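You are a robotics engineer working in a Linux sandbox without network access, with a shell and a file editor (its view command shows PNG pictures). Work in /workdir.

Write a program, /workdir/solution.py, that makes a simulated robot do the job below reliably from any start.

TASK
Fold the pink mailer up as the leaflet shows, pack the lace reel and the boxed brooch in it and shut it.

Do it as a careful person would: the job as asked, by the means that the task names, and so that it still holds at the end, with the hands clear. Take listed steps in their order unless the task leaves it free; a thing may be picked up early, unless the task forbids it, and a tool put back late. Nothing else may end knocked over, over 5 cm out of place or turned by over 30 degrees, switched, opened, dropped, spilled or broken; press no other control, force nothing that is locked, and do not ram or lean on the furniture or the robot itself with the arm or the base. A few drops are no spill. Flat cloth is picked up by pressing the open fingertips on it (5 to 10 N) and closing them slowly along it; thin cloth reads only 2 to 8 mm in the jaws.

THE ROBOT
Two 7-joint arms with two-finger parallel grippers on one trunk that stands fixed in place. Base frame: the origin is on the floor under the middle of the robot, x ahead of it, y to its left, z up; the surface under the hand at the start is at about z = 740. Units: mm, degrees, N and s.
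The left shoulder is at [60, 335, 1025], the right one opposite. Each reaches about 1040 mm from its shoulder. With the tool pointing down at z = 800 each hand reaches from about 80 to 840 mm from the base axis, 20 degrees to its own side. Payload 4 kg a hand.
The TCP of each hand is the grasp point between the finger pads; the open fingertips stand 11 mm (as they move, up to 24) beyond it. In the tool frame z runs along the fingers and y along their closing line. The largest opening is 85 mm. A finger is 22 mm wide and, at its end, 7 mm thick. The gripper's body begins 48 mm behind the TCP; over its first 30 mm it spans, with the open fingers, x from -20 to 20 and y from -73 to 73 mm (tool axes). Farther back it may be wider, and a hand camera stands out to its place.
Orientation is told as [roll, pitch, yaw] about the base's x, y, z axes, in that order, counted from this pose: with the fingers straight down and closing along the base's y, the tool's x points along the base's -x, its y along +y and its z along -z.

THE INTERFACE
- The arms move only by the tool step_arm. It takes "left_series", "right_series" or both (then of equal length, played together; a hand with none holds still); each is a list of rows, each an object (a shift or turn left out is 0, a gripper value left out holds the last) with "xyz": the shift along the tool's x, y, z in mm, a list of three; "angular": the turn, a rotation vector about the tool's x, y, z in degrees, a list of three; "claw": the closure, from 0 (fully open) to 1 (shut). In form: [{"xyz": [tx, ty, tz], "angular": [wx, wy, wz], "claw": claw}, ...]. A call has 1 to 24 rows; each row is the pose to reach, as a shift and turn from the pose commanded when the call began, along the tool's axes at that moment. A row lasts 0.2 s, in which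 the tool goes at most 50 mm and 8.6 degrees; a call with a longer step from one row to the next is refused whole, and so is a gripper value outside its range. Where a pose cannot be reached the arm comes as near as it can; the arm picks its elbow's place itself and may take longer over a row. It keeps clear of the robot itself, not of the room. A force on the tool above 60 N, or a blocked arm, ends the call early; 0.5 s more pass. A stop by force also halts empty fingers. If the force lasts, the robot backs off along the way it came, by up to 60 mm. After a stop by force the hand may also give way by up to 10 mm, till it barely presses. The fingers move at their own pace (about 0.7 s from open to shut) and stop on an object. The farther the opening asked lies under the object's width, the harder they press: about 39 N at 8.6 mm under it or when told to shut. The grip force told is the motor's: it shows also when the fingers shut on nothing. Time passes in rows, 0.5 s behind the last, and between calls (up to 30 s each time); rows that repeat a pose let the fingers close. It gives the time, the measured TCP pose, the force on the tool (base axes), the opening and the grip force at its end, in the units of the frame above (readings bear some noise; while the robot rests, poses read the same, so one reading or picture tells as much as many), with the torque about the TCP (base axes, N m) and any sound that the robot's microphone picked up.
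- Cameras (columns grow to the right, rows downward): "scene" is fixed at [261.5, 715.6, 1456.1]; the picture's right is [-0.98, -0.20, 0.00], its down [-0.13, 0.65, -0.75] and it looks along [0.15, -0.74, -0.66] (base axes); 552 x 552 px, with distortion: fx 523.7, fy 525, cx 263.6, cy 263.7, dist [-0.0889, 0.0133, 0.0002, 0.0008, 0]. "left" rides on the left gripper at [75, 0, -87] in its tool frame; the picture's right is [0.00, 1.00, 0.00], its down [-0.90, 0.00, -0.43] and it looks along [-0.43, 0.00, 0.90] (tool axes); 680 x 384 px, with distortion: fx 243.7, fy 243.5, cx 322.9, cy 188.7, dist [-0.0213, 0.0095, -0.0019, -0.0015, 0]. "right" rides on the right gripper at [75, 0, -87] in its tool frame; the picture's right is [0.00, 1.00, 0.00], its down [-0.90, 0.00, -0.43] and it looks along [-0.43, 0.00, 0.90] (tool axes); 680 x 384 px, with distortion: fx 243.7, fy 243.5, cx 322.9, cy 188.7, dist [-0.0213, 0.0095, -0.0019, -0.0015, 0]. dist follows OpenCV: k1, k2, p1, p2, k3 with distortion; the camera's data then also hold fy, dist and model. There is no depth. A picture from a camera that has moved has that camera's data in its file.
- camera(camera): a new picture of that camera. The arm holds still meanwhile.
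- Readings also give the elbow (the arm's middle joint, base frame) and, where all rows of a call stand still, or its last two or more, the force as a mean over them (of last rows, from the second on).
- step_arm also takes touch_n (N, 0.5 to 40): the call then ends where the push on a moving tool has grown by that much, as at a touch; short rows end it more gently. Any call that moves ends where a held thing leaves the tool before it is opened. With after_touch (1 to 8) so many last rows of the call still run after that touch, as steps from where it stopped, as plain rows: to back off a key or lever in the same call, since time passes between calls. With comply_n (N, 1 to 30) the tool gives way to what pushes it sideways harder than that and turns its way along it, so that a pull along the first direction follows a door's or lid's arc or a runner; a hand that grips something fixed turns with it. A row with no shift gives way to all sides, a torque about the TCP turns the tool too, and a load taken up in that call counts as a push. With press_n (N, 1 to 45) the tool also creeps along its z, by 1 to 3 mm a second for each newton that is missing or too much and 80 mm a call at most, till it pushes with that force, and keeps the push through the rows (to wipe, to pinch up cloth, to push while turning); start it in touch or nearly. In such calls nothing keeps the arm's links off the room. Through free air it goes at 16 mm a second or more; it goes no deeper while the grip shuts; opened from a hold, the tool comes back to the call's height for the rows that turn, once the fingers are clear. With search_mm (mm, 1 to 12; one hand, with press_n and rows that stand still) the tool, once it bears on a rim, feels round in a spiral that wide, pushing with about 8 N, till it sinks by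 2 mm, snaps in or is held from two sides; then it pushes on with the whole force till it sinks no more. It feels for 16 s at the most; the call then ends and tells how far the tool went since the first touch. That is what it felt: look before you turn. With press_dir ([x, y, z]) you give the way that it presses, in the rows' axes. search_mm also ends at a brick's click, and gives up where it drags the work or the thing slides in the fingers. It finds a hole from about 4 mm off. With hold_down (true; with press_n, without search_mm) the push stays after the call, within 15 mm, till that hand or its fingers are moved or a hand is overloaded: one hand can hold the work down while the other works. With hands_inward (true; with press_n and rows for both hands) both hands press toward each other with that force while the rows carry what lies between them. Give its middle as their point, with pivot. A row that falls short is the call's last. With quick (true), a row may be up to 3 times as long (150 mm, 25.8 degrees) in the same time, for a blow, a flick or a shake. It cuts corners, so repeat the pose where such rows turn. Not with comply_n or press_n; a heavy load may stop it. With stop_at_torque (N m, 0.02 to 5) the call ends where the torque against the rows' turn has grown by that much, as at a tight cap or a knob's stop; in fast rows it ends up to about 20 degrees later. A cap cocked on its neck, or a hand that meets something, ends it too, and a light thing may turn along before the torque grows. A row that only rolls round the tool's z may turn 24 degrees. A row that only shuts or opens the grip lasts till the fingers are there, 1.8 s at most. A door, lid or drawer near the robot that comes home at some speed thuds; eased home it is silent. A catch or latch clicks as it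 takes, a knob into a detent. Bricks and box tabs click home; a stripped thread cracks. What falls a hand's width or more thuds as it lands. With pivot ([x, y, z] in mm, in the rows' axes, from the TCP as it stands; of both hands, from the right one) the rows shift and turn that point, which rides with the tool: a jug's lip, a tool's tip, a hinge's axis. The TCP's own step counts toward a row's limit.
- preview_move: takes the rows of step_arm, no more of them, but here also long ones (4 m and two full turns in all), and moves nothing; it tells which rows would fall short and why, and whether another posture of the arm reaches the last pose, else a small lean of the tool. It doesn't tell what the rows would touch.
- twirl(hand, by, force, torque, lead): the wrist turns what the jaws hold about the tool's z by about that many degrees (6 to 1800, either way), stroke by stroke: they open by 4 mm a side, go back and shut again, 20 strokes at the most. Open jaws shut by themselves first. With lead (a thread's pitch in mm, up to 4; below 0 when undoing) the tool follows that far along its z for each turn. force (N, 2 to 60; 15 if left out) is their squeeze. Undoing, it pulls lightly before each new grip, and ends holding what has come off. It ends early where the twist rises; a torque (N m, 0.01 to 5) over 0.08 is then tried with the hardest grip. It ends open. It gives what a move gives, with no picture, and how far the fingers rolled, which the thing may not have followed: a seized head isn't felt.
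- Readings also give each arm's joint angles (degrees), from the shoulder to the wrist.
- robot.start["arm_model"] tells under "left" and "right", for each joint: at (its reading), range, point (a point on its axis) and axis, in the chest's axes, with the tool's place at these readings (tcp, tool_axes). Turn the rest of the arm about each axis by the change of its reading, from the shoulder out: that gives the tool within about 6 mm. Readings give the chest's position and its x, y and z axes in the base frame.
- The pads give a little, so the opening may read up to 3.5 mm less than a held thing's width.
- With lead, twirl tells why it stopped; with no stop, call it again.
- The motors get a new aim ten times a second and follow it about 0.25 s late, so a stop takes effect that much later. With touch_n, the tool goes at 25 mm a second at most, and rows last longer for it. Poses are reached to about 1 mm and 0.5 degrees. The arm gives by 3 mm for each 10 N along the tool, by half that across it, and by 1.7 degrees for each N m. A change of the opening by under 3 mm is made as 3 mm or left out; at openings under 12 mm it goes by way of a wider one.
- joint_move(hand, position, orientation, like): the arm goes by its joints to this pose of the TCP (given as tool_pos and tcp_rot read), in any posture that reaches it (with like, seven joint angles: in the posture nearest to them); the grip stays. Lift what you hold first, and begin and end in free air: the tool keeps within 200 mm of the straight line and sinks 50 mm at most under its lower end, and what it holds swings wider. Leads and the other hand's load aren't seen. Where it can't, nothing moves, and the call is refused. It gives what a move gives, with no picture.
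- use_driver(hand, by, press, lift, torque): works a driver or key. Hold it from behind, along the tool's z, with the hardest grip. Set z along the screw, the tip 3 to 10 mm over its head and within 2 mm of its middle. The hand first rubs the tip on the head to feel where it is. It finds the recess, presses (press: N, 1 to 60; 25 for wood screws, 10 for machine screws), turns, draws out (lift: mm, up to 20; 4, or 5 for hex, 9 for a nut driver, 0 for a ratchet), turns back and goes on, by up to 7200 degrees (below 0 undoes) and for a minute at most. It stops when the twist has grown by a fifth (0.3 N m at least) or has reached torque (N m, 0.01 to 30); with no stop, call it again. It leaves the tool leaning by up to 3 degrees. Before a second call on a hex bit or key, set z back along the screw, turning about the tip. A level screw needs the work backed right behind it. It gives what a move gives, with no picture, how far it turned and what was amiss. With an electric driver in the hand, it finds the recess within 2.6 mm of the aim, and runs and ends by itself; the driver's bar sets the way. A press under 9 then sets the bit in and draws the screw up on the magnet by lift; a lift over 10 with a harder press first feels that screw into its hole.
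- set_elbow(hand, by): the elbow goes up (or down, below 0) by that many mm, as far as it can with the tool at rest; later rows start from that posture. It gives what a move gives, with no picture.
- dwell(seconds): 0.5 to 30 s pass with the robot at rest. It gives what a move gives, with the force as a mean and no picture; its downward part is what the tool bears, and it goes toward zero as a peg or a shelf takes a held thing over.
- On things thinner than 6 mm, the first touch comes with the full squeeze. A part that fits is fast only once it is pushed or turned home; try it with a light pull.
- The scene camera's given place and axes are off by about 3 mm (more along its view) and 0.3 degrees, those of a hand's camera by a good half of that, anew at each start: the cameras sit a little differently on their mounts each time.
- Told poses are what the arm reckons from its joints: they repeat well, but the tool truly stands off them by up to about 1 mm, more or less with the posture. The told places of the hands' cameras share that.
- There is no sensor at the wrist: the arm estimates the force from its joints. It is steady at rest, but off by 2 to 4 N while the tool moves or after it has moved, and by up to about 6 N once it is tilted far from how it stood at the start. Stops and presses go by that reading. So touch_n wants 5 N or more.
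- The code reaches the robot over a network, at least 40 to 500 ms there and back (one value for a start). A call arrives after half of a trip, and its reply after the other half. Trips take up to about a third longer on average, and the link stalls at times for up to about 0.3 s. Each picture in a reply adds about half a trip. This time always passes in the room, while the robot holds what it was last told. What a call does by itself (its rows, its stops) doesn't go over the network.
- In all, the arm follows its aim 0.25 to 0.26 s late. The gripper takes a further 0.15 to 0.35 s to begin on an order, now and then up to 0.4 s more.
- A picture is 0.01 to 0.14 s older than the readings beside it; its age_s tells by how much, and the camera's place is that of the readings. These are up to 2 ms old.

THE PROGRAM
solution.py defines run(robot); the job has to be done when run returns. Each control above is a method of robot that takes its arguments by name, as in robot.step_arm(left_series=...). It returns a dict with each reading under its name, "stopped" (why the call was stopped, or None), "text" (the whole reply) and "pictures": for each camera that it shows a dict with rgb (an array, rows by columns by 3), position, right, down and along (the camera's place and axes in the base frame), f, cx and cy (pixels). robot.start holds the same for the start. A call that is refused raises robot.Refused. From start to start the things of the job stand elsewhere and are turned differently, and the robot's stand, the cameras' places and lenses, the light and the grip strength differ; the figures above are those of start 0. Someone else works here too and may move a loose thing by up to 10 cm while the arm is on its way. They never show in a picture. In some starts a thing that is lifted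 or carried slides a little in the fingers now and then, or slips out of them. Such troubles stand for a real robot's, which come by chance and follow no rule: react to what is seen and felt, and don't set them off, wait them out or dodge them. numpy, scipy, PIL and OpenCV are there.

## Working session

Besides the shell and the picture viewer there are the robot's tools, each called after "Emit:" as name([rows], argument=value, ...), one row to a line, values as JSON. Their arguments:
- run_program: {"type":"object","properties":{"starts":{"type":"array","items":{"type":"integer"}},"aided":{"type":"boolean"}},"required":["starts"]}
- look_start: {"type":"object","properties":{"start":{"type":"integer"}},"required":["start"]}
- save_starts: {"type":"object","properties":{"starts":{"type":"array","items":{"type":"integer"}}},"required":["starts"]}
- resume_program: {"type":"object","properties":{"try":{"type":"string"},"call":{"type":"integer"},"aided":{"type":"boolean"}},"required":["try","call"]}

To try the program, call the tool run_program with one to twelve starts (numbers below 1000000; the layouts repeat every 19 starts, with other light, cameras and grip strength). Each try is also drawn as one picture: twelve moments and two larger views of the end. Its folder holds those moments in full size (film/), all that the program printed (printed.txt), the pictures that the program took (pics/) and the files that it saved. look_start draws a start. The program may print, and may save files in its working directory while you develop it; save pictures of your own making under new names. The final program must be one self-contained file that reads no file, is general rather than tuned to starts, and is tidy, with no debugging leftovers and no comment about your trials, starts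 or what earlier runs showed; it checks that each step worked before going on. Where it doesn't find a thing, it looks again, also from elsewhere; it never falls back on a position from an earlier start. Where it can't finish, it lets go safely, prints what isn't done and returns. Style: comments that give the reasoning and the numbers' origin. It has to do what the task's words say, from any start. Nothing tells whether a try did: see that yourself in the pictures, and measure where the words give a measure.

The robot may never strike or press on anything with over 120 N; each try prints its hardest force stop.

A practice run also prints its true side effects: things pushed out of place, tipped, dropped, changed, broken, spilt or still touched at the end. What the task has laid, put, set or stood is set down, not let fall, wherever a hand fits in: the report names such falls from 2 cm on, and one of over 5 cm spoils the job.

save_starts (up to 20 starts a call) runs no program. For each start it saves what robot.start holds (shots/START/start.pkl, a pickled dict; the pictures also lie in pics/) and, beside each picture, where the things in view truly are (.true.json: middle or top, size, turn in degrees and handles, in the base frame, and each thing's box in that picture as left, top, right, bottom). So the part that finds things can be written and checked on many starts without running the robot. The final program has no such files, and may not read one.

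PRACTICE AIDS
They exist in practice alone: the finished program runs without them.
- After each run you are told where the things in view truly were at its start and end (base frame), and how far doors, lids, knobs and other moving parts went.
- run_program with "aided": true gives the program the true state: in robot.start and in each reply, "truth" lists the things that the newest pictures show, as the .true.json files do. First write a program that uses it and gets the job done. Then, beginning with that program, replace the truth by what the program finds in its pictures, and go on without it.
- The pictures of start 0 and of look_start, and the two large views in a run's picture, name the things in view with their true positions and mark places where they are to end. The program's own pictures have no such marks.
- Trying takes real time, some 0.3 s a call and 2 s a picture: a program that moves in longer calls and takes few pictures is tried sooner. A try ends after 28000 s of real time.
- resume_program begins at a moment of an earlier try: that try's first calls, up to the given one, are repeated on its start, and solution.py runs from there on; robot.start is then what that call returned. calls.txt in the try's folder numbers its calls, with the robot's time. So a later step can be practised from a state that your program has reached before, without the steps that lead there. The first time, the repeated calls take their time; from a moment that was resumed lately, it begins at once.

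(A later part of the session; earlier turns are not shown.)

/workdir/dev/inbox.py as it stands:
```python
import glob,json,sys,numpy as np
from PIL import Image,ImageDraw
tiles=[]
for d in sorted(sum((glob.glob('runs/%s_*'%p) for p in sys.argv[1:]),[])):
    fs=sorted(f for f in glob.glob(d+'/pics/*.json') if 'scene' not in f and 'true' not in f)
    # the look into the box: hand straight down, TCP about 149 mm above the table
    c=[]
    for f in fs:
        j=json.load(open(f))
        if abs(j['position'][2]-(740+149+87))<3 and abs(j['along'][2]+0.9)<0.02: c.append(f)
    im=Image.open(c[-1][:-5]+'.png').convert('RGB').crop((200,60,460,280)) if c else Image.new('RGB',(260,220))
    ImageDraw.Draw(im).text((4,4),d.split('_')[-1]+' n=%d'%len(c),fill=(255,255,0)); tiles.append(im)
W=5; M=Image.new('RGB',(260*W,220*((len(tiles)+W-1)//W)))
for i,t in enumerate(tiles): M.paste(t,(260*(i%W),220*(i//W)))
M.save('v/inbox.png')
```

Emit:
run_program(starts=[119,120,121,122,123,124,125,126,127,128])

```text
start 119: the program ran to its end; ended at 413 s after 192 calls; force stops 0; side effects: none; picture: runs/102_start119/film.png
truly, at the start (base frame, mm): pink mailer middle [477.0, -24.0, 741.0], turned -52.0 degrees; lace reel middle [390.0, 309.0, 749.0], turned 139.0 degrees; pink mailer inside top [480.0, -21.0, 743.0], turned -52.0 degrees; boxed brooch middle [442.0, -300.0, 749.0], turned -93.0 degrees; pink mailer right inner wall middle [590.0, -168.0, 741.0], turned to -0.0 degrees (shut 90.0, open 0.0); pink mailer left lid wing middle [547.0, 153.0, 741.0], turned to 0.0 degrees (shut 90.0, open 0.0); pink mailer right front ear middle [476.0, -155.0, 741.0], turned to -0.0 degrees (shut 90.0, open 0.0); pink mailer right wall top middle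 [569.0, -141.0, 741.0], turned to -0.0 degrees (shut 90.0, open 0.0); pink mailer left back ear middle [477.0, 107.0, 741.0], turned to 0.0 degrees (shut 90.0, open 0.0); pink mailer right outer wall middle [548.0, -114.0, 741.0], turned to -0.0 degrees (shut 90.0, open 0.0); pink mailer left inner wall middle [363.0, 121.0, 741.0], turned to -0.0 degrees (shut 90.0, open 0.0); pink mailer left wall top middle [384.0, 94.0, 741.0], turned to -0.0 degrees (shut 90.0, open 0.0); pink mailer left outer wall middle [406.0, 67.0, 741.0], turned to -0.0 degrees (shut 90.0, open 0.0); pink mailer lid middle [606.0, 78.0, 741.0], turned to -0.0 degrees (shut 90.0, open 0.0); pink mailer tuck flap middle [667.0, 126.0, 741.0], turned to -0.0 degrees (shut 90.0, open 0.0); pink mailer back wall middle [542.0, 28.0, 741.0], turned to -0.0 degrees (shut 90.0, open 0.0)
truly, at the end (base frame, mm): pink mailer right wall top middle [434.0, -89.0, 804.0], turned to 94.3 degrees (shut 90.0, open 0.0); pink mailer left wall top middle [434.0, 72.0, 804.0], turned to 93.9 degrees (shut 90.0, open 0.0); pink mailer right outer wall middle [434.0, -92.0, 773.0], turned to 89.6 degrees (shut 90.0, open 0.0); pink mailer left outer wall middle [434.0, 75.0, 773.0], turned to 89.6 degrees (shut 90.0, open 0.0); pink mailer right lid wing middle [435.0, -79.0, 779.0], turned to 93.7 degrees (shut 90.0, open 0.0); pink mailer right inner wall middle [434.0, -85.0, 773.0], turned to 85.1 degrees (shut 90.0, open 0.0); pink mailer left lid wing middle [436.0, 62.0, 779.0], turned to 92.8 degrees (shut 90.0, open 0.0); pink mailer left inner wall middle [434.0, 68.0, 773.0], turned to 85.4 degrees (shut 90.0, open 0.0); pink mailer lid middle [434.0, -8.0, 802.0], turned to 91.5 degrees (shut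 90.0, open 0.0); pink mailer front wall middle [382.0, -8.0, 773.0], turned to 89.2 degrees (shut 90.0, open 0.0); pink mailer back wall middle [485.0, -9.0, 773.0], turned to 91.2 degrees (shut 90.0, open 0.0)
truly, parts that move: pink mailer right inner wall turns from 90 (shut) to 0 (open) degrees: -0 at the start, -0 to 110.1 on the way, 85.1 at the end; pink mailer left lid wing turns from 90 (shut) to 0 (open) degrees: 0 at the start, 0 to 165.3 on the way, 92.8 at the end; pink mailer right front ear turns from 90 (shut) to 0 (open) degrees: -0 at the start, -39.3 to 167.4 on the way, 89.4 at the end; pink mailer right wall top turns from 90 (shut) to 0 (open) degrees: -0 at the start, -0.1 to 99.3 on the way, 94.3 at the end; pink mailer left back ear turns from 90 (shut) to 0 (open) degrees: 0 at the start, 0 to 162.2 on the way, 89.5 at the end; pink mailer right outer wall turns from 90 (shut) to 0 (open) degrees: -0 at the start, -0 to 90.4 on the way, 89.6 at the end; pink mailer left inner wall turns from 90 (shut) to 0 (open) degrees: -0 at the start, -0 to 110.3 on the way, 85.4 at the end; pink mailer left wall top turns from 90 (shut) to 0 (open) degrees: -0 at the start, -0 to 99.4 on the way, 93.9 at the end
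The mailer is folded, packed and shut.

start 120: the program ran to its end; ended at 396 s after 193 calls; force stops 0; side effects: none; picture: runs/102_start120/film.png
truly, at the start (base frame, mm): pink mailer middle [518.0, -63.0, 741.0], turned -108.0 degrees; lace reel middle [493.0, 275.0, 749.0], turned 93.0 degrees; pink mailer inside top [522.0, -65.0, 743.0], turned -108.0 degrees; boxed brooch middle [463.0, -378.0, 749.0], turned -89.0 degrees; pink mailer right inner wall middle [462.0, -238.0, 741.0], turned to -0.0 degrees (shut 90.0, open 0.0); pink mailer right wall top middle [472.0, -206.0, 741.0], turned to -0.0 degrees (shut 90.0, open 0.0); pink mailer right back ear middle [564.0, -186.0, 741.0], turned to 0.0 degrees (shut 90.0, open 0.0); pink mailer right outer wall middle [483.0, -173.0, 741.0], turned to -0.0 degrees (shut 90.0, open 0.0); pink mailer right lid wing middle [645.0, -205.0, 741.0], turned to 0.0 degrees (shut 90.0, open 0.0); pink mailer right front ear middle [409.0, -136.0, 741.0], turned to -0.0 degrees (shut 90.0, open 0.0); pink mailer back wall middle [598.0, -89.0, 741.0], turned to -0.0 degrees (shut 90.0, open 0.0); pink mailer lid middle [675.0, -114.0, 741.0], turned to -0.0 degrees (shut 90.0, open 0.0); pink mailer left front ear middle [473.0, 59.0, 741.0], turned to -0.0 degrees (shut 90.0, open 0.0); pink mailer left wall top middle [565.0, 79.0, 741.0], turned to -0.0 degrees (shut 90.0, open 0.0); pink mailer left inner wall middle [575.0, 111.0, 741.0], turned to -0.0 degrees (shut 90.0, open 0.0); pink mailer left outer wall middle [554.0, 46.0, 741.0], turned to -0.0 degrees (shut 90.0, open 0.0)
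truly, at the end (base frame, mm): pink mailer right wall top middle [448.0, -125.0, 804.0], turned to 94.2 degrees (shut 90.0, open 0.0); pink mailer left wall top middle [450.0, 35.0, 804.0], turned to 92.9 degrees (shut 90.0, open 0.0); pink mailer right outer wall middle [448.0, -128.0, 773.0], turned to 89.6 degrees (shut 90.0, open 0.0); pink mailer left outer wall middle [450.0, 39.0, 773.0], turned to 89.6 degrees (shut 90.0, open 0.0); pink mailer right lid wing middle [450.0, -116.0, 779.0], turned to 92.0 degrees (shut 90.0, open 0.0); pink mailer left lid wing middle [452.0, 26.0, 779.0], turned to 93.6 degrees (shut 90.0, open 0.0); pink mailer right inner wall middle [448.0, -121.0, 773.0], turned to 85.1 degrees (shut 90.0, open 0.0); pink mailer lid middle [450.0, -45.0, 802.0], turned to 91.5 degrees (shut 90.0, open 0.0); pink mailer front wall middle [397.0, -44.0, 773.0], turned to 89.2 degrees (shut 90.0, open 0.0); pink mailer back wall middle [500.0, -46.0, 773.0], turned to 91.1 degrees (shut 90.0, open 0.0)
truly, parts that move: pink mailer right inner wall turns from 90 (shut) to 0 (open) degrees: -0 at the start, -0.3 to 109.8 on the way, 85.1 at the end; pink mailer right wall top turns from 90 (shut) to 0 (open) degrees: -0 at the start, -1.4 to 99.2 on the way, 94.2 at the end; pink mailer right back ear turns from 90 (shut) to 0 (open) degrees: 0 at the start, 0 to 161.2 on the way, 89.5 at the end; pink mailer right outer wall turns from 90 (shut) to 0 (open) degrees: -0 at the start, -6.8 to 90.4 on the way, 89.6 at the end; pink mailer right lid wing turns from 90 (shut) to 0 (open) degrees: 0 at the start, -1.5 to 165.3 on the way, 92 at the end; pink mailer right front ear turns from 90 (shut) to 0 (open) degrees: -0 at the start, -39.4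 to 158.6 on the way, 89.4 at the end; pink mailer back wall turns from 90 (shut) to 0 (open) degrees: -0 at the start, -0 to 91.3 on the way, 91.1 at the end; pink mailer lid turns from 90 (shut) to 0 (open) degrees: -0 at the start, -0.6 to 91.5 on the way, 91.5 at the end
The mailer is folded, packed and shut.

start 121: the program ran to its end; ended at 424 s after 199 calls; force stops 0; side effects: none; picture: runs/102_start121/film.png
truly, at the start (base frame, mm): pink mailer middle [546.0, -148.0, 741.0], turned 36.0 degrees; lace reel middle [450.0, 214.0, 749.0], turned 71.0 degrees; pink mailer inside top [544.0, -145.0, 743.0], turned 36.0 degrees; boxed brooch middle [515.0, -442.0, 749.0], turned 168.0 degrees; pink mailer right lid wing middle [525.0, 41.0, 741.0], turned to 0.0 degrees (shut 90.0, open 0.0); pink mailer right back ear middle [580.0, -22.0, 741.0], turned to 0.0 degrees (shut 90.0, open 0.0); pink mailer tuck flap middle [402.0, 47.0, 741.0], turned to -0.0 degrees (shut 90.0, open 0.0); pink mailer lid middle [448.0, -16.0, 741.0], turned to -0.0 degrees (shut 90.0, open 0.0); pink mailer left front ear middle [512.0, -274.0, 741.0], turned to -0.0 degrees (shut 90.0, open 0.0); pink mailer left inner wall middle [398.0, -257.0, 741.0], turned to -0.0 degrees (shut 90.0, open 0.0); pink mailer back wall middle [497.0, -81.0, 741.0], turned to -0.0 degrees (shut 90.0, open 0.0); pink mailer left wall top middle [425.0, -237.0, 741.0], turned to -0.0 degrees (shut 90.0, open 0.0); pink mailer left outer wall middle [453.0, -216.0, 741.0], turned to -0.0 degrees (shut 90.0, open 0.0); pink mailer right wall top middle [667.0, -59.0, 741.0], turned to -0.0 degrees (shut 90.0, open 0.0); pink mailer right outer wall middle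 [639.0, -80.0, 741.0], turned to -0.0 degrees (shut 90.0, open 0.0); pink mailer right inner wall middle [694.0, -39.0, 741.0], turned to -0.0 degrees (shut 90.0, open 0.0)
truly, at the end (base frame, mm): pink mailer right wall top middle [456.0, -192.0, 804.0], turned to 93.5 degrees (shut 90.0, open 0.0); pink mailer left wall top middle [457.0, -31.0, 805.0], turned to 88.6 degrees (shut 90.0, open 0.0); pink mailer right outer wall middle [456.0, -195.0, 773.0], turned to 89.6 degrees (shut 90.0, open 0.0); pink mailer left outer wall middle [457.0, -28.0, 773.0], turned to 89.6 degrees (shut 90.0, open 0.0); pink mailer right lid wing middle [457.0, -181.0, 779.0], turned to 95.8 degrees (shut 90.0, open 0.0); pink mailer left lid wing middle [458.0, -39.0, 779.0], turned to 90.3 degrees (shut 90.0, open 0.0); pink mailer right inner wall middle [456.0, -188.0, 773.0], turned to 85.8 degrees (shut 90.0, open 0.0); pink mailer lid middle [457.0, -111.0, 802.0], turned to 91.5 degrees (shut 90.0, open 0.0); pink mailer front wall middle [404.0, -111.0, 773.0], turned to 89.2 degrees (shut 90.0, open 0.0); pink mailer tuck flap middle [407.0, -111.0, 772.0], turned to 88.1 degrees (shut 90.0, open 0.0); pink mailer back wall middle [507.0, -112.0, 773.0], turned to 91.1 degrees (shut 90.0, open 0.0)
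truly, parts that move: pink mailer right lid wing turns from 90 (shut) to 0 (open) degrees: 0 at the start, -0.4 to 168.7 on the way, 95.8 at the end; pink mailer right back ear turns from 90 (shut) to 0 (open) degrees: 0 at the start, 0 to 166.1 on the way, 89.5 at the end; pink mailer tuck flap turns from 90 (shut) to 0 (open) degrees: -0 at the start, -0.7 to 112.1 on the way, 88.1 at the end; pink mailer lid turns from 90 (shut) to 0 (open) degrees: -0 at the start, -0 to 91.5 on the way, 91.5 at the end; pink mailer left front ear turns from 90 (shut) to 0 (open) degrees: -0 at the start, -37.5 to 162.6 on the way, 89.4 at the end; pink mailer left inner wall turns from 90 (shut) to 0 (open) degrees: -0 at the start, -0 to 110.3 on the way, 90.7 at the end; pink mailer back wall turns from 90 (shut) to 0 (open) degrees: -0 at the start, -0 to 91.2 on the way, 91.1 at the end; pink mailer left wall top turns from 90 (shut) to 0 (open) degrees: -0 at the start, -0.1 to 98.3 on the way, 88.6 at the end
The mailer is folded, packed and shut.

start 122: the program ran to its end; ended at 431 s after 204 calls; force stops 0; side effects: none; picture: runs/102_start122/film.png
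truly, at the start (base frame, mm): pink mailer middle [473.0, -64.0, 741.0], turned -147.0 degrees; lace reel middle [383.0, 232.0, 749.0], turned -86.0 degrees; pink mailer inside top [476.0, -68.0, 743.0], turned -147.0 degrees; boxed brooch middle [447.0, -428.0, 749.0], turned -137.0 degrees; pink mailer right lid wing middle [482.0, -254.0, 741.0], turned to 0.0 degrees (shut 90.0, open 0.0); pink mailer left front ear middle [515.0, 60.0, 741.0], turned to -0.0 degrees (shut 90.0, open 0.0); pink mailer right back ear middle [431.0, -188.0, 741.0], turned to 0.0 degrees (shut 90.0, open 0.0); pink mailer lid middle [562.0, -203.0, 741.0], turned to -0.0 degrees (shut 90.0, open 0.0); pink mailer left wall top middle [599.0, 17.0, 741.0], turned to -0.0 degrees (shut 90.0, open 0.0); pink mailer left inner wall middle [628.0, 35.0, 741.0], turned to -0.0 degrees (shut 90.0, open 0.0); pink mailer tuck flap middle [604.0, -268.0, 741.0], turned to -0.0 degrees (shut 90.0, open 0.0); pink mailer left outer wall middle [570.0, -2.0, 741.0], turned to -0.0 degrees (shut 90.0, open 0.0); pink mailer front wall middle [429.0, 5.0, 741.0], turned to 0.0 degrees (shut 90.0, open 0.0); pink mailer back wall middle [518.0, -134.0, 741.0], turned to -0.0 degrees (shut 90.0, open 0.0); pink mailer right outer wall middle [377.0, -126.0, 741.0], turned to -0.0 degrees (shut 90.0, open 0.0); pink mailer right wall top middle [347.0, -145.0, 741.0], turned to -0.0 degrees (shut 90.0, open 0.0)
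truly, at the end (base frame, mm): pink mailer right wall top middle [429.0, -168.0, 804.0], turned to 94.3 degrees (shut 90.0, open 0.0); pink mailer left wall top middle [428.0, -8.0, 804.0], turned to 92.5 degrees (shut 90.0, open 0.0); pink mailer right outer wall middle [429.0, -171.0, 773.0], turned to 89.6 degrees (shut 90.0, open 0.0); pink mailer left outer wall middle [428.0, -4.0, 773.0], turned to 89.6 degrees (shut 90.0, open 0.0); pink mailer right lid wing middle [430.0, -159.0, 779.0], turned to 92.9 degrees (shut 90.0, open 0.0); pink mailer left lid wing middle [429.0, -17.0, 779.0], turned to 92.9 degrees (shut 90.0, open 0.0); pink mailer right inner wall middle [429.0, -164.0, 773.0], turned to 85.1 degrees (shut 90.0, open 0.0); pink mailer lid middle [429.0, -88.0, 802.0], turned to 91.5 degrees (shut 90.0, open 0.0); pink mailer front wall middle [376.0, -88.0, 773.0], turned to 89.2 degrees (shut 90.0, open 0.0); pink mailer tuck flap middle [379.0, -88.0, 772.0], turned to 88.1 degrees (shut 90.0, open 0.0); pink mailer back wall middle [479.0, -87.0, 773.0], turned to 91.1 degrees (shut 90.0, open 0.0)
truly, parts that move: pink mailer right lid wing turns from 90 (shut) to 0 (open) degrees: 0 at the start, -0.8 to 166.5 on the way, 92.9 at the end; pink mailer left front ear turns from 90 (shut) to 0 (open) degrees: -0 at the start, -38.5 to 164.2 on the way, 89.4 at the end; pink mailer right back ear turns from 90 (shut) to 0 (open) degrees: 0 at the start, -0.1 to 162.1 on the way, 89.5 at the end; pink mailer lid turns from 90 (shut) to 0 (open) degrees: -0 at the start, -0.1 to 91.5 on the way, 91.5 at the end; pink mailer left wall top turns from 90 (shut) to 0 (open) degrees: -0 at the start, -0 to 99.1 on the way, 92.5 at the end; pink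 mailer left inner wall turns from 90 (shut) to 0 (open) degrees: -0 at the start, -0 to 108.8 on the way, 86.8 at the end; pink mailer tuck flap turns from 90 (shut) to 0 (open) degrees: -0 at the start, -0.2 to 112.2 on the way, 88.1 at the end; pink mailer left outer wall turns from 90 (shut) to 0 (open) degrees: -0 at the start, -0 to 90.4 on the way, 89.6 at the end
The mailer is folded, packed and shut.

start 123: the program ran to its end; ended at 411 s after 186 calls; force stops 0; side effects: none; picture: runs/102_start123/film.png
truly, at the start (base frame, mm): pink mailer middle [370.0, -172.0, 741.0], turned -86.0 degrees; lace reel middle [332.0, 230.0, 749.0], turned -20.0 degrees; pink mailer inside top [374.0, -171.0, 743.0], turned -86.0 degrees; boxed brooch middle [375.0, -456.0, 749.0], turned -81.0 degrees; pink mailer left inner wall middle [357.0, 12.0, 741.0], turned to -0.0 degrees (shut 90.0, open 0.0); pink mailer left wall top middle [360.0, -22.0, 741.0], turned to -0.0 degrees (shut 90.0, open 0.0); pink mailer left outer wall middle [362.0, -57.0, 741.0], turned to -0.0 degrees (shut 90.0, open 0.0); pink mailer left back ear middle [444.0, -63.0, 741.0], turned to 0.0 degrees (shut 90.0, open 0.0); pink mailer left front ear middle [282.0, -75.0, 741.0], turned to -0.0 degrees (shut 90.0, open 0.0); pink mailer left lid wing middle [527.0, -65.0, 741.0], turned to 0.0 degrees (shut 90.0, open 0.0); cream t-shirt middle [643.0, -741.0, 772.0], its own corners (two of the hem, then the upper outer ends) [[564.0, -745.0, 741.0], [636.0, -737.0, 741.0], [692.0, -839.0, 741.0], [588.0, -664.0, 741.0]], the middle of its top edge [727.0, -763.0, 745.0], 21% lying open; pink mailer back wall middle [453.0, -166.0, 741.0], turned to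 -0.0 degrees (shut 90.0, open 0.0); pink mailer front wall middle [288.0, -177.0, 741.0], turned to 0.0 degrees (shut 90.0, open 0.0); pink mailer lid middle [534.0, -160.0, 741.0], turned to -0.0 degrees (shut 90.0, open 0.0); pink mailer right inner wall middle [383.0, -355.0, 741.0], turned to -0.0 degrees (shut 90.0, open 0.0); pink mailer tuck flap middle [612.0, -154.0, 741.0], turned to -0.0 degrees (shut 90.0, open 0.0)
truly, at the end (base frame, mm): pink mailer left wall top middle [432.0, -13.0, 804.0], turned to 93.9 degrees (shut 90.0, open 0.0); pink mailer right wall top middle [428.0, -173.0, 804.0], turned to 94.2 degrees (shut 90.0, open 0.0); pink mailer left outer wall middle [432.0, -9.0, 773.0], turned to 89.6 degrees (shut 90.0, open 0.0); pink mailer right outer wall middle [428.0, -176.0, 773.0], turned to 89.6 degrees (shut 90.0, open 0.0); pink mailer left lid wing middle [433.0, -23.0, 779.0], turned to 94.5 degrees (shut 90.0, open 0.0); pink mailer right lid wing middle [430.0, -163.0, 779.0], turned to 93.7 degrees (shut 90.0, open 0.0); pink mailer right inner wall middle [428.0, -169.0, 773.0], turned to 85.1 degrees (shut 90.0, open 0.0); pink mailer lid middle [430.0, -93.0, 802.0], turned to 91.5 degrees (shut 90.0, open 0.0); pink mailer front wall middle [378.0, -92.0, 773.0], turned to 89.2 degrees (shut 90.0, open 0.0); pink mailer tuck flap middle [381.0, -92.0, 772.0], turned to 88.1 degrees (shut 90.0, open 0.0); pink mailer back wall middle [481.0, -94.0, 773.0], turned to 91.1 degrees (shut 90.0, open 0.0)
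truly, parts that move: pink mailer left inner wall turns from 90 (shut) to 0 (open) degrees: -0 at the start, -0 to 109.1 on the way, 85.4 at the end; pink mailer left wall top turns from 90 (shut) to 0 (open) degrees: -0 at the start, -0.3 to 99.5 on the way, 93.9 at the end; pink mailer left outer wall turns from 90 (shut) to 0 (open) degrees: -0 at the start, -0 to 90.4 on the way, 89.6 at the end; pink mailer left back ear turns from 90 (shut) to 0 (open) degrees: 0 at the start, -0.6 to 161.1 on the way, 89.5 at the end; pink mailer left front ear turns from 90 (shut) to 0 (open) degrees: -0 at the start, -39.3 to 163.4 on the way, 89.4 at the end; pink mailer left lid wing turns from 90 (shut) to 0 (open) degrees: 0 at the start, 0 to 168.2 on the way, 94.5 at the end; pink mailer back wall turns from 90 (shut) to 0 (open) degrees: -0 at the start, -0 to 91.2 on the way, 91.1 at the end; pink mailer front wall turns from 90 (shut) to 0 (open) degrees: 0 at the start, 0 to 142.7 on the way, 89.2 at the end
The mailer is folded, packed and shut.

start 124: the program ran to its end; ended at 411 s after 193 calls; force stops 0; side effects: none; picture: runs/102_start124/film.png
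truly, at the start (base frame, mm): pink mailer middle [441.0, -13.0, 741.0], turned -85.0 degrees; lace reel middle [442.0, 272.0, 749.0], turned -13.0 degrees; pink mailer inside top [445.0, -12.0, 743.0], turned -85.0 degrees; boxed brooch middle [518.0, -357.0, 749.0], turned 141.0 degrees; pink mailer left inner wall middle [425.0, 170.0, 741.0], turned to -0.0 degrees (shut 90.0, open 0.0); pink mailer left wall top middle [428.0, 136.0, 741.0], turned to -0.0 degrees (shut 90.0, open 0.0); pink mailer left back ear middle [514.0, 96.0, 741.0], turned to 0.0 degrees (shut 90.0, open 0.0); pink mailer left outer wall middle [431.0, 102.0, 741.0], turned to -0.0 degrees (shut 90.0, open 0.0); pink mailer left lid wing middle [597.0, 96.0, 741.0], turned to 0.0 degrees (shut 90.0, open 0.0); pink mailer right inner wall middle [457.0, -196.0, 741.0], turned to -0.0 degrees (shut 90.0, open 0.0); pink mailer right wall top middle [455.0, -162.0, 741.0], turned to -0.0 degrees (shut 90.0, open 0.0); pink mailer right outer wall middle [451.0, -127.0, 741.0], turned to -0.0 degrees (shut 90.0, open 0.0); pink mailer right back ear middle [532.0, -108.0, 741.0], turned to 0.0 degrees (shut 90.0, open 0.0); pink mailer left front ear middle [351.0, 82.0, 741.0], turned to -0.0 degrees (shut 90.0, open 0.0); pink mailer back wall middle [524.0, -6.0, 741.0], turned to -0.0 degrees (shut 90.0, open 0.0); pink mailer right front ear middle [369.0, -122.0, 741.0], turned to -0.0 degrees (shut 90.0, open 0.0)
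truly, at the end (base frame, mm): pink mailer right wall top middle [458.0, -121.0, 804.0], turned to 94.2 degrees (shut 90.0, open 0.0); pink mailer left wall top middle [460.0, 40.0, 805.0], turned to 89.5 degrees (shut 90.0, open 0.0); pink mailer right outer wall middle [458.0, -124.0, 773.0], turned to 89.6 degrees (shut 90.0, open 0.0); pink mailer left outer wall middle [460.0, 43.0, 773.0], turned to 89.6 degrees (shut 90.0, open 0.0); pink mailer right lid wing middle [459.0, -111.0, 779.0], turned to 93.8 degrees (shut 90.0, open 0.0); pink mailer left lid wing middle [461.0, 30.0, 779.0], turned to 93.1 degrees (shut 90.0, open 0.0); pink mailer right inner wall middle [458.0, -117.0, 773.0], turned to 85.1 degrees (shut 90.0, open 0.0); pink mailer left inner wall middle [460.0, 36.0, 774.0], turned to 89.8 degrees (shut 90.0, open 0.0); pink mailer lid middle [459.0, -40.0, 802.0], turned to 91.5 degrees (shut 90.0, open 0.0); pink mailer front wall middle [407.0, -40.0, 773.0], turned to 89.2 degrees (shut 90.0, open 0.0); pink mailer tuck flap middle [410.0, -40.0, 772.0], turned to 88.1 degrees (shut 90.0, open 0.0); pink mailer back wall middle [510.0, -41.0, 773.0], turned to 91.1 degrees (shut 90.0, open 0.0)
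truly, parts that move: pink mailer left inner wall turns from 90 (shut) to 0 (open) degrees: -0 at the start, -0 to 110 on the way, 89.8 at the end; pink mailer left wall top turns from 90 (shut) to 0 (open) degrees: -0 at the start, -0.1 to 99.1 on the way, 89.5 at the end; pink mailer left back ear turns from 90 (shut) to 0 (open) degrees: 0 at the start, -0.2 to 160.6 on the way, 89.5 at the end; pink mailer left outer wall turns from 90 (shut) to 0 (open) degrees: -0 at the start, -0 to 90.1 on the way, 89.6 at the end; pink mailer left lid wing turns from 90 (shut) to 0 (open) degrees: 0 at the start, 0 to 166.7 on the way, 93.1 at the end; pink mailer right inner wall turns from 90 (shut) to 0 (open) degrees: -0 at the start, -0 to 110.1 on the way, 85.1 at the end; pink mailer right wall top turns from 90 (shut) to 0 (open) degrees: -0 at the start, -0 to 99.3 on the way, 94.2 at the end; pink mailer right outer wall turns from 90 (shut) to 0 (open) degrees: -0 at the start, -0 to 90.4 on the way, 89.6 at the end
The mailer is folded, packed and shut.

start 125: the program ran to its end; ended at 449 s after 189 calls; force stops 0; side effects: none; picture: runs/102_start125/film.png
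truly, at the start (base frame, mm): pink mailer middle [477.0, 93.0, 741.0], turned -88.0 degrees; lace reel middle [453.0, 445.0, 749.0], turned -85.0 degrees; pink mailer inside top [481.0, 93.0, 743.0], turned -88.0 degrees; boxed brooch middle [526.0, -248.0, 749.0], turned -107.0 degrees; pink mailer right inner wall middle [482.0, -91.0, 741.0], turned to -0.0 degrees (shut 90.0, open 0.0); pink mailer right wall top middle [481.0, -57.0, 741.0], turned to -0.0 degrees (shut 90.0, open 0.0); pink mailer right outer wall middle [480.0, -22.0, 741.0], turned to -0.0 degrees (shut 90.0, open 0.0); pink mailer right back ear middle [561.0, -7.0, 741.0], turned to 0.0 degrees (shut 90.0, open 0.0); pink mailer right front ear middle [398.0, -12.0, 741.0], turned to -0.0 degrees (shut 90.0, open 0.0); pink mailer right lid wing middle [644.0, 3.0, 741.0], turned to 0.0 degrees (shut 90.0, open 0.0); pink mailer left inner wall middle [471.0, 277.0, 741.0], turned to -0.0 degrees (shut 90.0, open 0.0); pink mailer left wall top middle [472.0, 243.0, 741.0], turned to -0.0 degrees (shut 90.0, open 0.0); pink mailer back wall middle [560.0, 96.0, 741.0], turned to -0.0 degrees (shut 90.0, open 0.0); pink mailer left outer wall middle [473.0, 208.0, 741.0], turned to -0.0 degrees (shut 90.0, open 0.0); pink mailer left back ear middle [555.0, 198.0, 741.0], turned to 0.0 degrees (shut 90.0, open 0.0); pink mailer lid middle [641.0, 98.0, 741.0], turned to -0.0 degrees (shut 90.0, open 0.0)
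truly, at the end (base frame, mm): pink mailer right wall top middle [454.0, -9.0, 804.0], turned to 94.3 degrees (shut 90.0, open 0.0); pink mailer left wall top middle [452.0, 152.0, 804.0], turned to 93.9 degrees (shut 90.0, open 0.0); pink mailer right outer wall middle [455.0, -12.0, 773.0], turned to 89.6 degrees (shut 90.0, open 0.0); pink mailer left outer wall middle [452.0, 155.0, 773.0], turned to 89.6 degrees (shut 90.0, open 0.0); pink mailer right lid wing middle [456.0, 1.0, 779.0], turned to 93.7 degrees (shut 90.0, open 0.0); pink mailer left lid wing middle [454.0, 142.0, 779.0], turned to 94.4 degrees (shut 90.0, open 0.0); pink mailer right inner wall middle [454.0, -5.0, 773.0], turned to 85.1 degrees (shut 90.0, open 0.0); pink mailer lid middle [454.0, 71.0, 802.0], turned to 91.5 degrees (shut 90.0, open 0.0); pink mailer front wall middle [402.0, 71.0, 773.0], turned to 89.2 degrees (shut 90.0, open 0.0); pink mailer tuck flap middle [405.0, 71.0, 772.0], turned to 88.1 degrees (shut 90.0, open 0.0); pink mailer back wall middle [504.0, 72.0, 773.0], turned to 91.1 degrees (shut 90.0, open 0.0)
truly, parts that move: pink mailer right inner wall turns from 90 (shut) to 0 (open) degrees: -0 at the start, -0 to 106.4 on the way, 85.1 at the end; pink mailer right wall top turns from 90 (shut) to 0 (open) degrees: -0 at the start, -0 to 99.3 on the way, 94.3 at the end; pink mailer right outer wall turns from 90 (shut) to 0 (open) degrees: -0 at the start, -0 to 90.4 on the way, 89.6 at the end; pink mailer right back ear turns from 90 (shut) to 0 (open) degrees: 0 at the start, -0.4 to 163.2 on the way, 89.5 at the end; pink mailer right front ear turns from 90 (shut) to 0 (open) degrees: -0 at the start, -38.3 to 162.8 on the way, 89.4 at the end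; pink mailer right lid wing turns from 90 (shut) to 0 (open) degrees: 0 at the start, -0.1 to 166.4 on the way, 93.7 at the end; pink mailer left inner wall turns from 90 (shut) to 0 (open) degrees: -0 at the start, -0 to 110.2 on the way, 85.4 at the end; pink mailer left wall top turns from 90 (shut) to 0 (open) degrees: -0 at the start, -0 to 99.4 on the way, 93.9 at the end
The mailer is folded, packed and shut.

start 126: the program ran to its end; ended at 391 s after 187 calls; force stops 0; side effects: none; picture: runs/102_start126/film.png
truly, at the start (base frame, mm): pink mailer middle [390.0, -80.0, 741.0], turned -104.0 degrees; lace reel middle [410.0, 203.0, 749.0], turned -142.0 degrees; pink mailer inside top [394.0, -81.0, 743.0], turned -104.0 degrees; boxed brooch middle [384.0, -476.0, 749.0], turned -106.0 degrees; pink mailer left wall top middle [426.0, 66.0, 741.0], turned to -0.0 degrees (shut 90.0, open 0.0); pink mailer left outer wall middle [418.0, 32.0, 741.0], turned to -0.0 degrees (shut 90.0, open 0.0); pink mailer left back ear middle [494.0, 0.0, 741.0], turned to 0.0 degrees (shut 90.0, open 0.0); pink mailer left inner wall middle [434.0, 99.0, 741.0], turned to -0.0 degrees (shut 90.0, open 0.0); pink mailer left front ear middle [336.0, 40.0, 741.0], turned to -0.0 degrees (shut 90.0, open 0.0); pink mailer left lid wing middle [572.0, -27.0, 741.0], turned to 0.0 degrees (shut 90.0, open 0.0); pink mailer back wall middle [470.0, -100.0, 741.0], turned to -0.0 degrees (shut 90.0, open 0.0); pink mailer front wall middle [310.0, -60.0, 741.0], turned to 0.0 degrees (shut 90.0, open 0.0); pink mailer lid middle [549.0, -120.0, 741.0], turned to -0.0 degrees (shut 90.0, open 0.0); pink mailer right lid wing middle [526.0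, -212.0, 741.0], turned to 0.0 degrees (shut 90.0, open 0.0); pink mailer right back ear middle [444.0, -199.0, 741.0], turned to 0.0 degrees (shut 90.0, open 0.0); pink mailer right inner wall middle [345.0, -258.0, 741.0], turned to -0.0 degrees (shut 90.0, open 0.0)
truly, at the end (base frame, mm): pink mailer right wall top middle [430.0, -201.0, 804.0], turned to 94.3 degrees (shut 90.0, open 0.0); pink mailer left wall top middle [433.0, -40.0, 804.0], turned to 92.5 degrees (shut 90.0, open 0.0); pink mailer right outer wall middle [430.0, -204.0, 773.0], turned to 89.6 degrees (shut 90.0, open 0.0); pink mailer left outer wall middle [433.0, -37.0, 773.0], turned to 89.6 degrees (shut 90.0, open 0.0); pink mailer right lid wing middle [432.0, -191.0, 779.0], turned to 93.9 degrees (shut 90.0, open 0.0); pink mailer right inner wall middle [430.0, -197.0, 773.0], turned to 85.0 degrees (shut 90.0, open 0.0); pink mailer left lid wing middle [434.0, -50.0, 779.0], turned to 93.0 degrees (shut 90.0, open 0.0); pink mailer left inner wall middle [433.0, -44.0, 774.0], turned to 86.9 degrees (shut 90.0, open 0.0); pink mailer lid middle [432.0, -121.0, 802.0], turned to 91.5 degrees (shut 90.0, open 0.0); pink mailer front wall middle [380.0, -120.0, 773.0], turned to 89.2 degrees (shut 90.0, open 0.0); pink mailer back wall middle [482.0, -121.0, 773.0], turned to 91.2 degrees (shut 90.0, open 0.0)
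truly, parts that move: pink mailer left wall top turns from 90 (shut) to 0 (open) degrees: -0 at the start, -0.1 to 99.4 on the way, 92.5 at the end; pink mailer left outer wall turns from 90 (shut) to 0 (open) degrees: -0 at the start, -0 to 90.3 on the way, 89.6 at the end; pink mailer left back ear turns from 90 (shut) to 0 (open) degrees: 0 at the start, -0.3 to 161.1 on the way, 89.5 at the end; pink mailer left inner wall turns from 90 (shut) to 0 (open) degrees: -0 at the start, -0 to 110.1 on the way, 86.9 at the end; pink mailer left front ear turns from 90 (shut) to 0 (open) degrees: -0 at the start, -38.4 to 163.5 on the way, 89.4 at the end; pink mailer left lid wing turns from 90 (shut) to 0 (open) degrees: 0 at the start, 0 to 166.7 on the way, 93 at the end; pink mailer back wall turns from 90 (shut) to 0 (open) degrees: -0 at the start, -0 to 91.2 on the way, 91.2 at the end; pink mailer front wall turns from 90 (shut) to 0 (open) degrees: 0 at the start, 0 to 141.9 on the way, 89.2 at the end
The mailer is folded, packed and shut.

start 127: the program ran to its end; ended at 382 s after 188 calls; force stops 0; side effects: none; picture: runs/102_start127/film.png
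truly, at the start (base frame, mm): pink mailer middle [443.0, 12.0, 741.0], turned -125.0 degrees; lace reel middle [470.0, 228.0, 749.0], turned -154.0 degrees; pink mailer inside top [446.0, 10.0, 743.0], turned -125.0 degrees; boxed brooch middle [508.0, -358.0, 749.0], turned 35.0 degrees; pink mailer left inner wall middle [549.0, 162.0, 741.0], turned to -0.0 degrees (shut 90.0, open 0.0); pink mailer left wall top middle [530.0, 135.0, 741.0], turned to -0.0 degrees (shut 90.0, open 0.0); pink mailer left outer wall middle [509.0, 106.0, 741.0], turned to -0.0 degrees (shut 90.0, open 0.0); pink mailer left front ear middle [436.0, 143.0, 741.0], turned to -0.0 degrees (shut 90.0, open 0.0); pink mailer left back ear middle [569.0, 49.0, 741.0], turned to 0.0 degrees (shut 90.0, open 0.0); pink mailer front wall middle [375.0, 60.0, 741.0], turned to 0.0 degrees (shut 90.0, open 0.0); pink mailer right lid wing middle [522.0, -160.0, 741.0], turned to 0.0 degrees (shut 90.0, open 0.0); pink mailer right back ear middle [450.0, -119.0, 741.0], turned to 0.0 degrees (shut 90.0, open 0.0); pink mailer back wall middle [511.0, -36.0, 741.0], turned to -0.0 degrees (shut 90.0, open 0.0); pink mailer left lid wing middle [632.0, -5.0, 741.0], turned to 0.0 degrees (shut 90.0, open 0.0); pink mailer lid middle [577.0, -83.0, 741.0], turned to -0.0 degrees (shut 90.0, open 0.0); pink mailer tuck flap middle [640.0, -128.0, 741.0], turned to -0.0 degrees (shut 90.0, open 0.0)
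truly, at the end (base frame, mm): pink mailer left wall top middle [453.0, 10.0, 804.0], turned to 93.9 degrees (shut 90.0, open 0.0); pink mailer right wall top middle [450.0, -151.0, 804.0], turned to 94.2 degrees (shut 90.0, open 0.0); pink mailer left outer wall middle [453.0, 13.0, 773.0], turned to 89.6 degrees (shut 90.0, open 0.0); pink mailer right outer wall middle [450.0, -154.0, 773.0], turned to 89.6 degrees (shut 90.0, open 0.0); pink mailer left lid wing middle [454.0, 0.0, 779.0], turned to 94.4 degrees (shut 90.0, open 0.0); pink mailer right lid wing middle [452.0, -141.0, 779.0], turned to 93.1 degrees (shut 90.0, open 0.0); pink mailer right inner wall middle [451.0, -147.0, 773.0], turned to 85.1 degrees (shut 90.0, open 0.0); pink mailer lid middle [452.0, -70.0, 802.0], turned to 91.5 degrees (shut 90.0, open 0.0); pink mailer front wall middle [400.0, -70.0, 773.0], turned to 89.2 degrees (shut 90.0, open 0.0); pink mailer tuck flap middle [403.0, -70.0, 772.0], turned to 88.1 degrees (shut 90.0, open 0.0); pink mailer back wall middle [503.0, -71.0, 773.0], turned to 91.1 degrees (shut 90.0, open 0.0)
truly, parts that move: pink mailer left inner wall turns from 90 (shut) to 0 (open) degrees: -0 at the start, -0 to 109.1 on the way, 85.5 at the end; pink mailer left wall top turns from 90 (shut) to 0 (open) degrees: -0 at the start, -0 to 99.3 on the way, 93.9 at the end; pink mailer left outer wall turns from 90 (shut) to 0 (open) degrees: -0 at the start, -0 to 90.4 on the way, 89.6 at the end; pink mailer left front ear turns from 90 (shut) to 0 (open) degrees: -0 at the start, -38.5 to 158.6 on the way, 89.4 at the end; pink mailer left back ear turns from 90 (shut) to 0 (open) degrees: 0 at the start, -0.7 to 166 on the way, 89.5 at the end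; pink mailer front wall turns from 90 (shut) to 0 (open) degrees: 0 at the start, 0 to 142.4 on the way, 89.2 at the end; pink mailer right lid wing turns from 90 (shut) to 0 (open) degrees: 0 at the start, 0 to 166.8 on the way, 93.1 at the end; pink mailer right back ear turns from 90 (shut) to 0 (open) degrees: 0 at the start, 0 to 164.4 on the way, 89.5 at the end
The mailer is folded, packed and shut.

start 128: the program ran to its end; ended at 367 s after 184 calls; force stops 0; side effects: none; picture: runs/102_start128/film.png
truly, at the start (base frame, mm): pink mailer middle [547.0, -12.0, 741.0], turned -58.0 degrees; lace reel middle [544.0, 324.0, 749.0], turned 21.0 degrees; pink mailer inside top [550.0, -10.0, 743.0], turned -58.0 degrees; boxed brooch middle [564.0, -288.0, 749.0], turned 6.0 degrees; pink mailer right inner wall middle [643.0, -168.0, 741.0], turned to -0.0 degrees (shut 90.0, open 0.0); pink mailer right front ear middle [531.0, -142.0, 741.0], turned to -0.0 degrees (shut 90.0, open 0.0); pink mailer right wall top middle [625.0, -139.0, 741.0], turned to -0.0 degrees (shut 90.0, open 0.0); pink mailer right outer wall middle [607.0, -110.0, 741.0], turned to -0.0 degrees (shut 90.0, open 0.0); pink mailer front wall middle [477.0, -55.0, 741.0], turned to 0.0 degrees (shut 90.0, open 0.0); pink mailer left inner wall middle [451.0, 145.0, 741.0], turned to -0.0 degrees (shut 90.0, open 0.0); pink mailer right back ear middle [670.0, -56.0, 741.0], turned to 0.0 degrees (shut 90.0, open 0.0); pink mailer left wall top middle [469.0, 116.0, 741.0], turned to -0.0 degrees (shut 90.0, open 0.0); pink mailer left outer wall middle [487.0, 86.0, 741.0], turned to -0.0 degrees (shut 90.0, open 0.0); pink mailer left front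 ear middle [424.0, 33.0, 741.0], turned to -0.0 degrees (shut 90.0, open 0.0); pink mailer left back ear middle [563.0, 118.0, 741.0], turned to 0.0 degrees (shut 90.0, open 0.0); pink mailer back wall middle [618.0, 32.0, 741.0], turned to -0.0 degrees (shut 90.0, open 0.0)
truly, at the end (base frame, mm): pink mailer left wall top middle [499.0, 91.0, 804.0], turned to 93.6 degrees (shut 90.0, open 0.0); pink mailer right wall top middle [500.0, -70.0, 804.0], turned to 94.2 degrees (shut 90.0, open 0.0); pink mailer left outer wall middle [499.0, 94.0, 773.0], turned to 89.6 degrees (shut 90.0, open 0.0); pink mailer right outer wall middle [500.0, -73.0, 773.0], turned to 89.6 degrees (shut 90.0, open 0.0); pink mailer left lid wing middle [500.0, 82.0, 779.0], turned to 92.2 degrees (shut 90.0, open 0.0); pink mailer right lid wing middle [502.0, -59.0, 779.0], turned to 94.8 degrees (shut 90.0, open 0.0); pink mailer left inner wall middle [499.0, 87.0, 773.0], turned to 85.7 degrees (shut 90.0, open 0.0); pink mailer right inner wall middle [500.0, -66.0, 773.0], turned to 85.1 degrees (shut 90.0, open 0.0); pink mailer lid middle [500.0, 11.0, 802.0], turned to 91.5 degrees (shut 90.0, open 0.0); pink mailer front wall middle [448.0, 10.0, 773.0], turned to 89.2 degrees (shut 90.0, open 0.0); pink mailer tuck flap middle [451.0, 10.0, 772.0], turned to 88.1 degrees (shut 90.0, open 0.0); pink mailer back wall middle [550.0, 11.0, 773.0], turned to 91.1 degrees (shut 90.0, open 0.0)
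truly, parts that move: pink mailer right inner wall turns from 90 (shut) to 0 (open) degrees: -0 at the start, -0 to 111.1 on the way, 85.1 at the end; pink mailer right front ear turns from 90 (shut) to 0 (open) degrees: -0 at the start, -38.3 to 167 on the way, 89.4 at the end; pink mailer right wall top turns from 90 (shut) to 0 (open) degrees: -0 at the start, -0 to 99.5 on the way, 94.2 at the end; pink mailer right outer wall turns from 90 (shut) to 0 (open) degrees: -0 at the start, -0 to 90.4 on the way, 89.6 at the end; pink mailer front wall turns from 90 (shut) to 0 (open) degrees: 0 at the start, 0 to 140.7 on the way, 89.2 at the end; pink mailer left inner wall turns from 90 (shut) to 0 (open) degrees: -0 at the start, -0 to 109.6 on the way, 85.7 at the end; pink mailer right back ear turns from 90 (shut) to 0 (open) degrees: 0 at the start, 0 to 159.6 on the way, 89.5 at the end; pink mailer left wall top turns from 90 (shut) to 0 (open) degrees: -0 at the start, -0 to 99.3 on the way, 93.6 at the end
The mailer is folded, packed and shut.
```

```bash
cd /workdir && python dev/inbox.py 102
```

```text
(no output)
```

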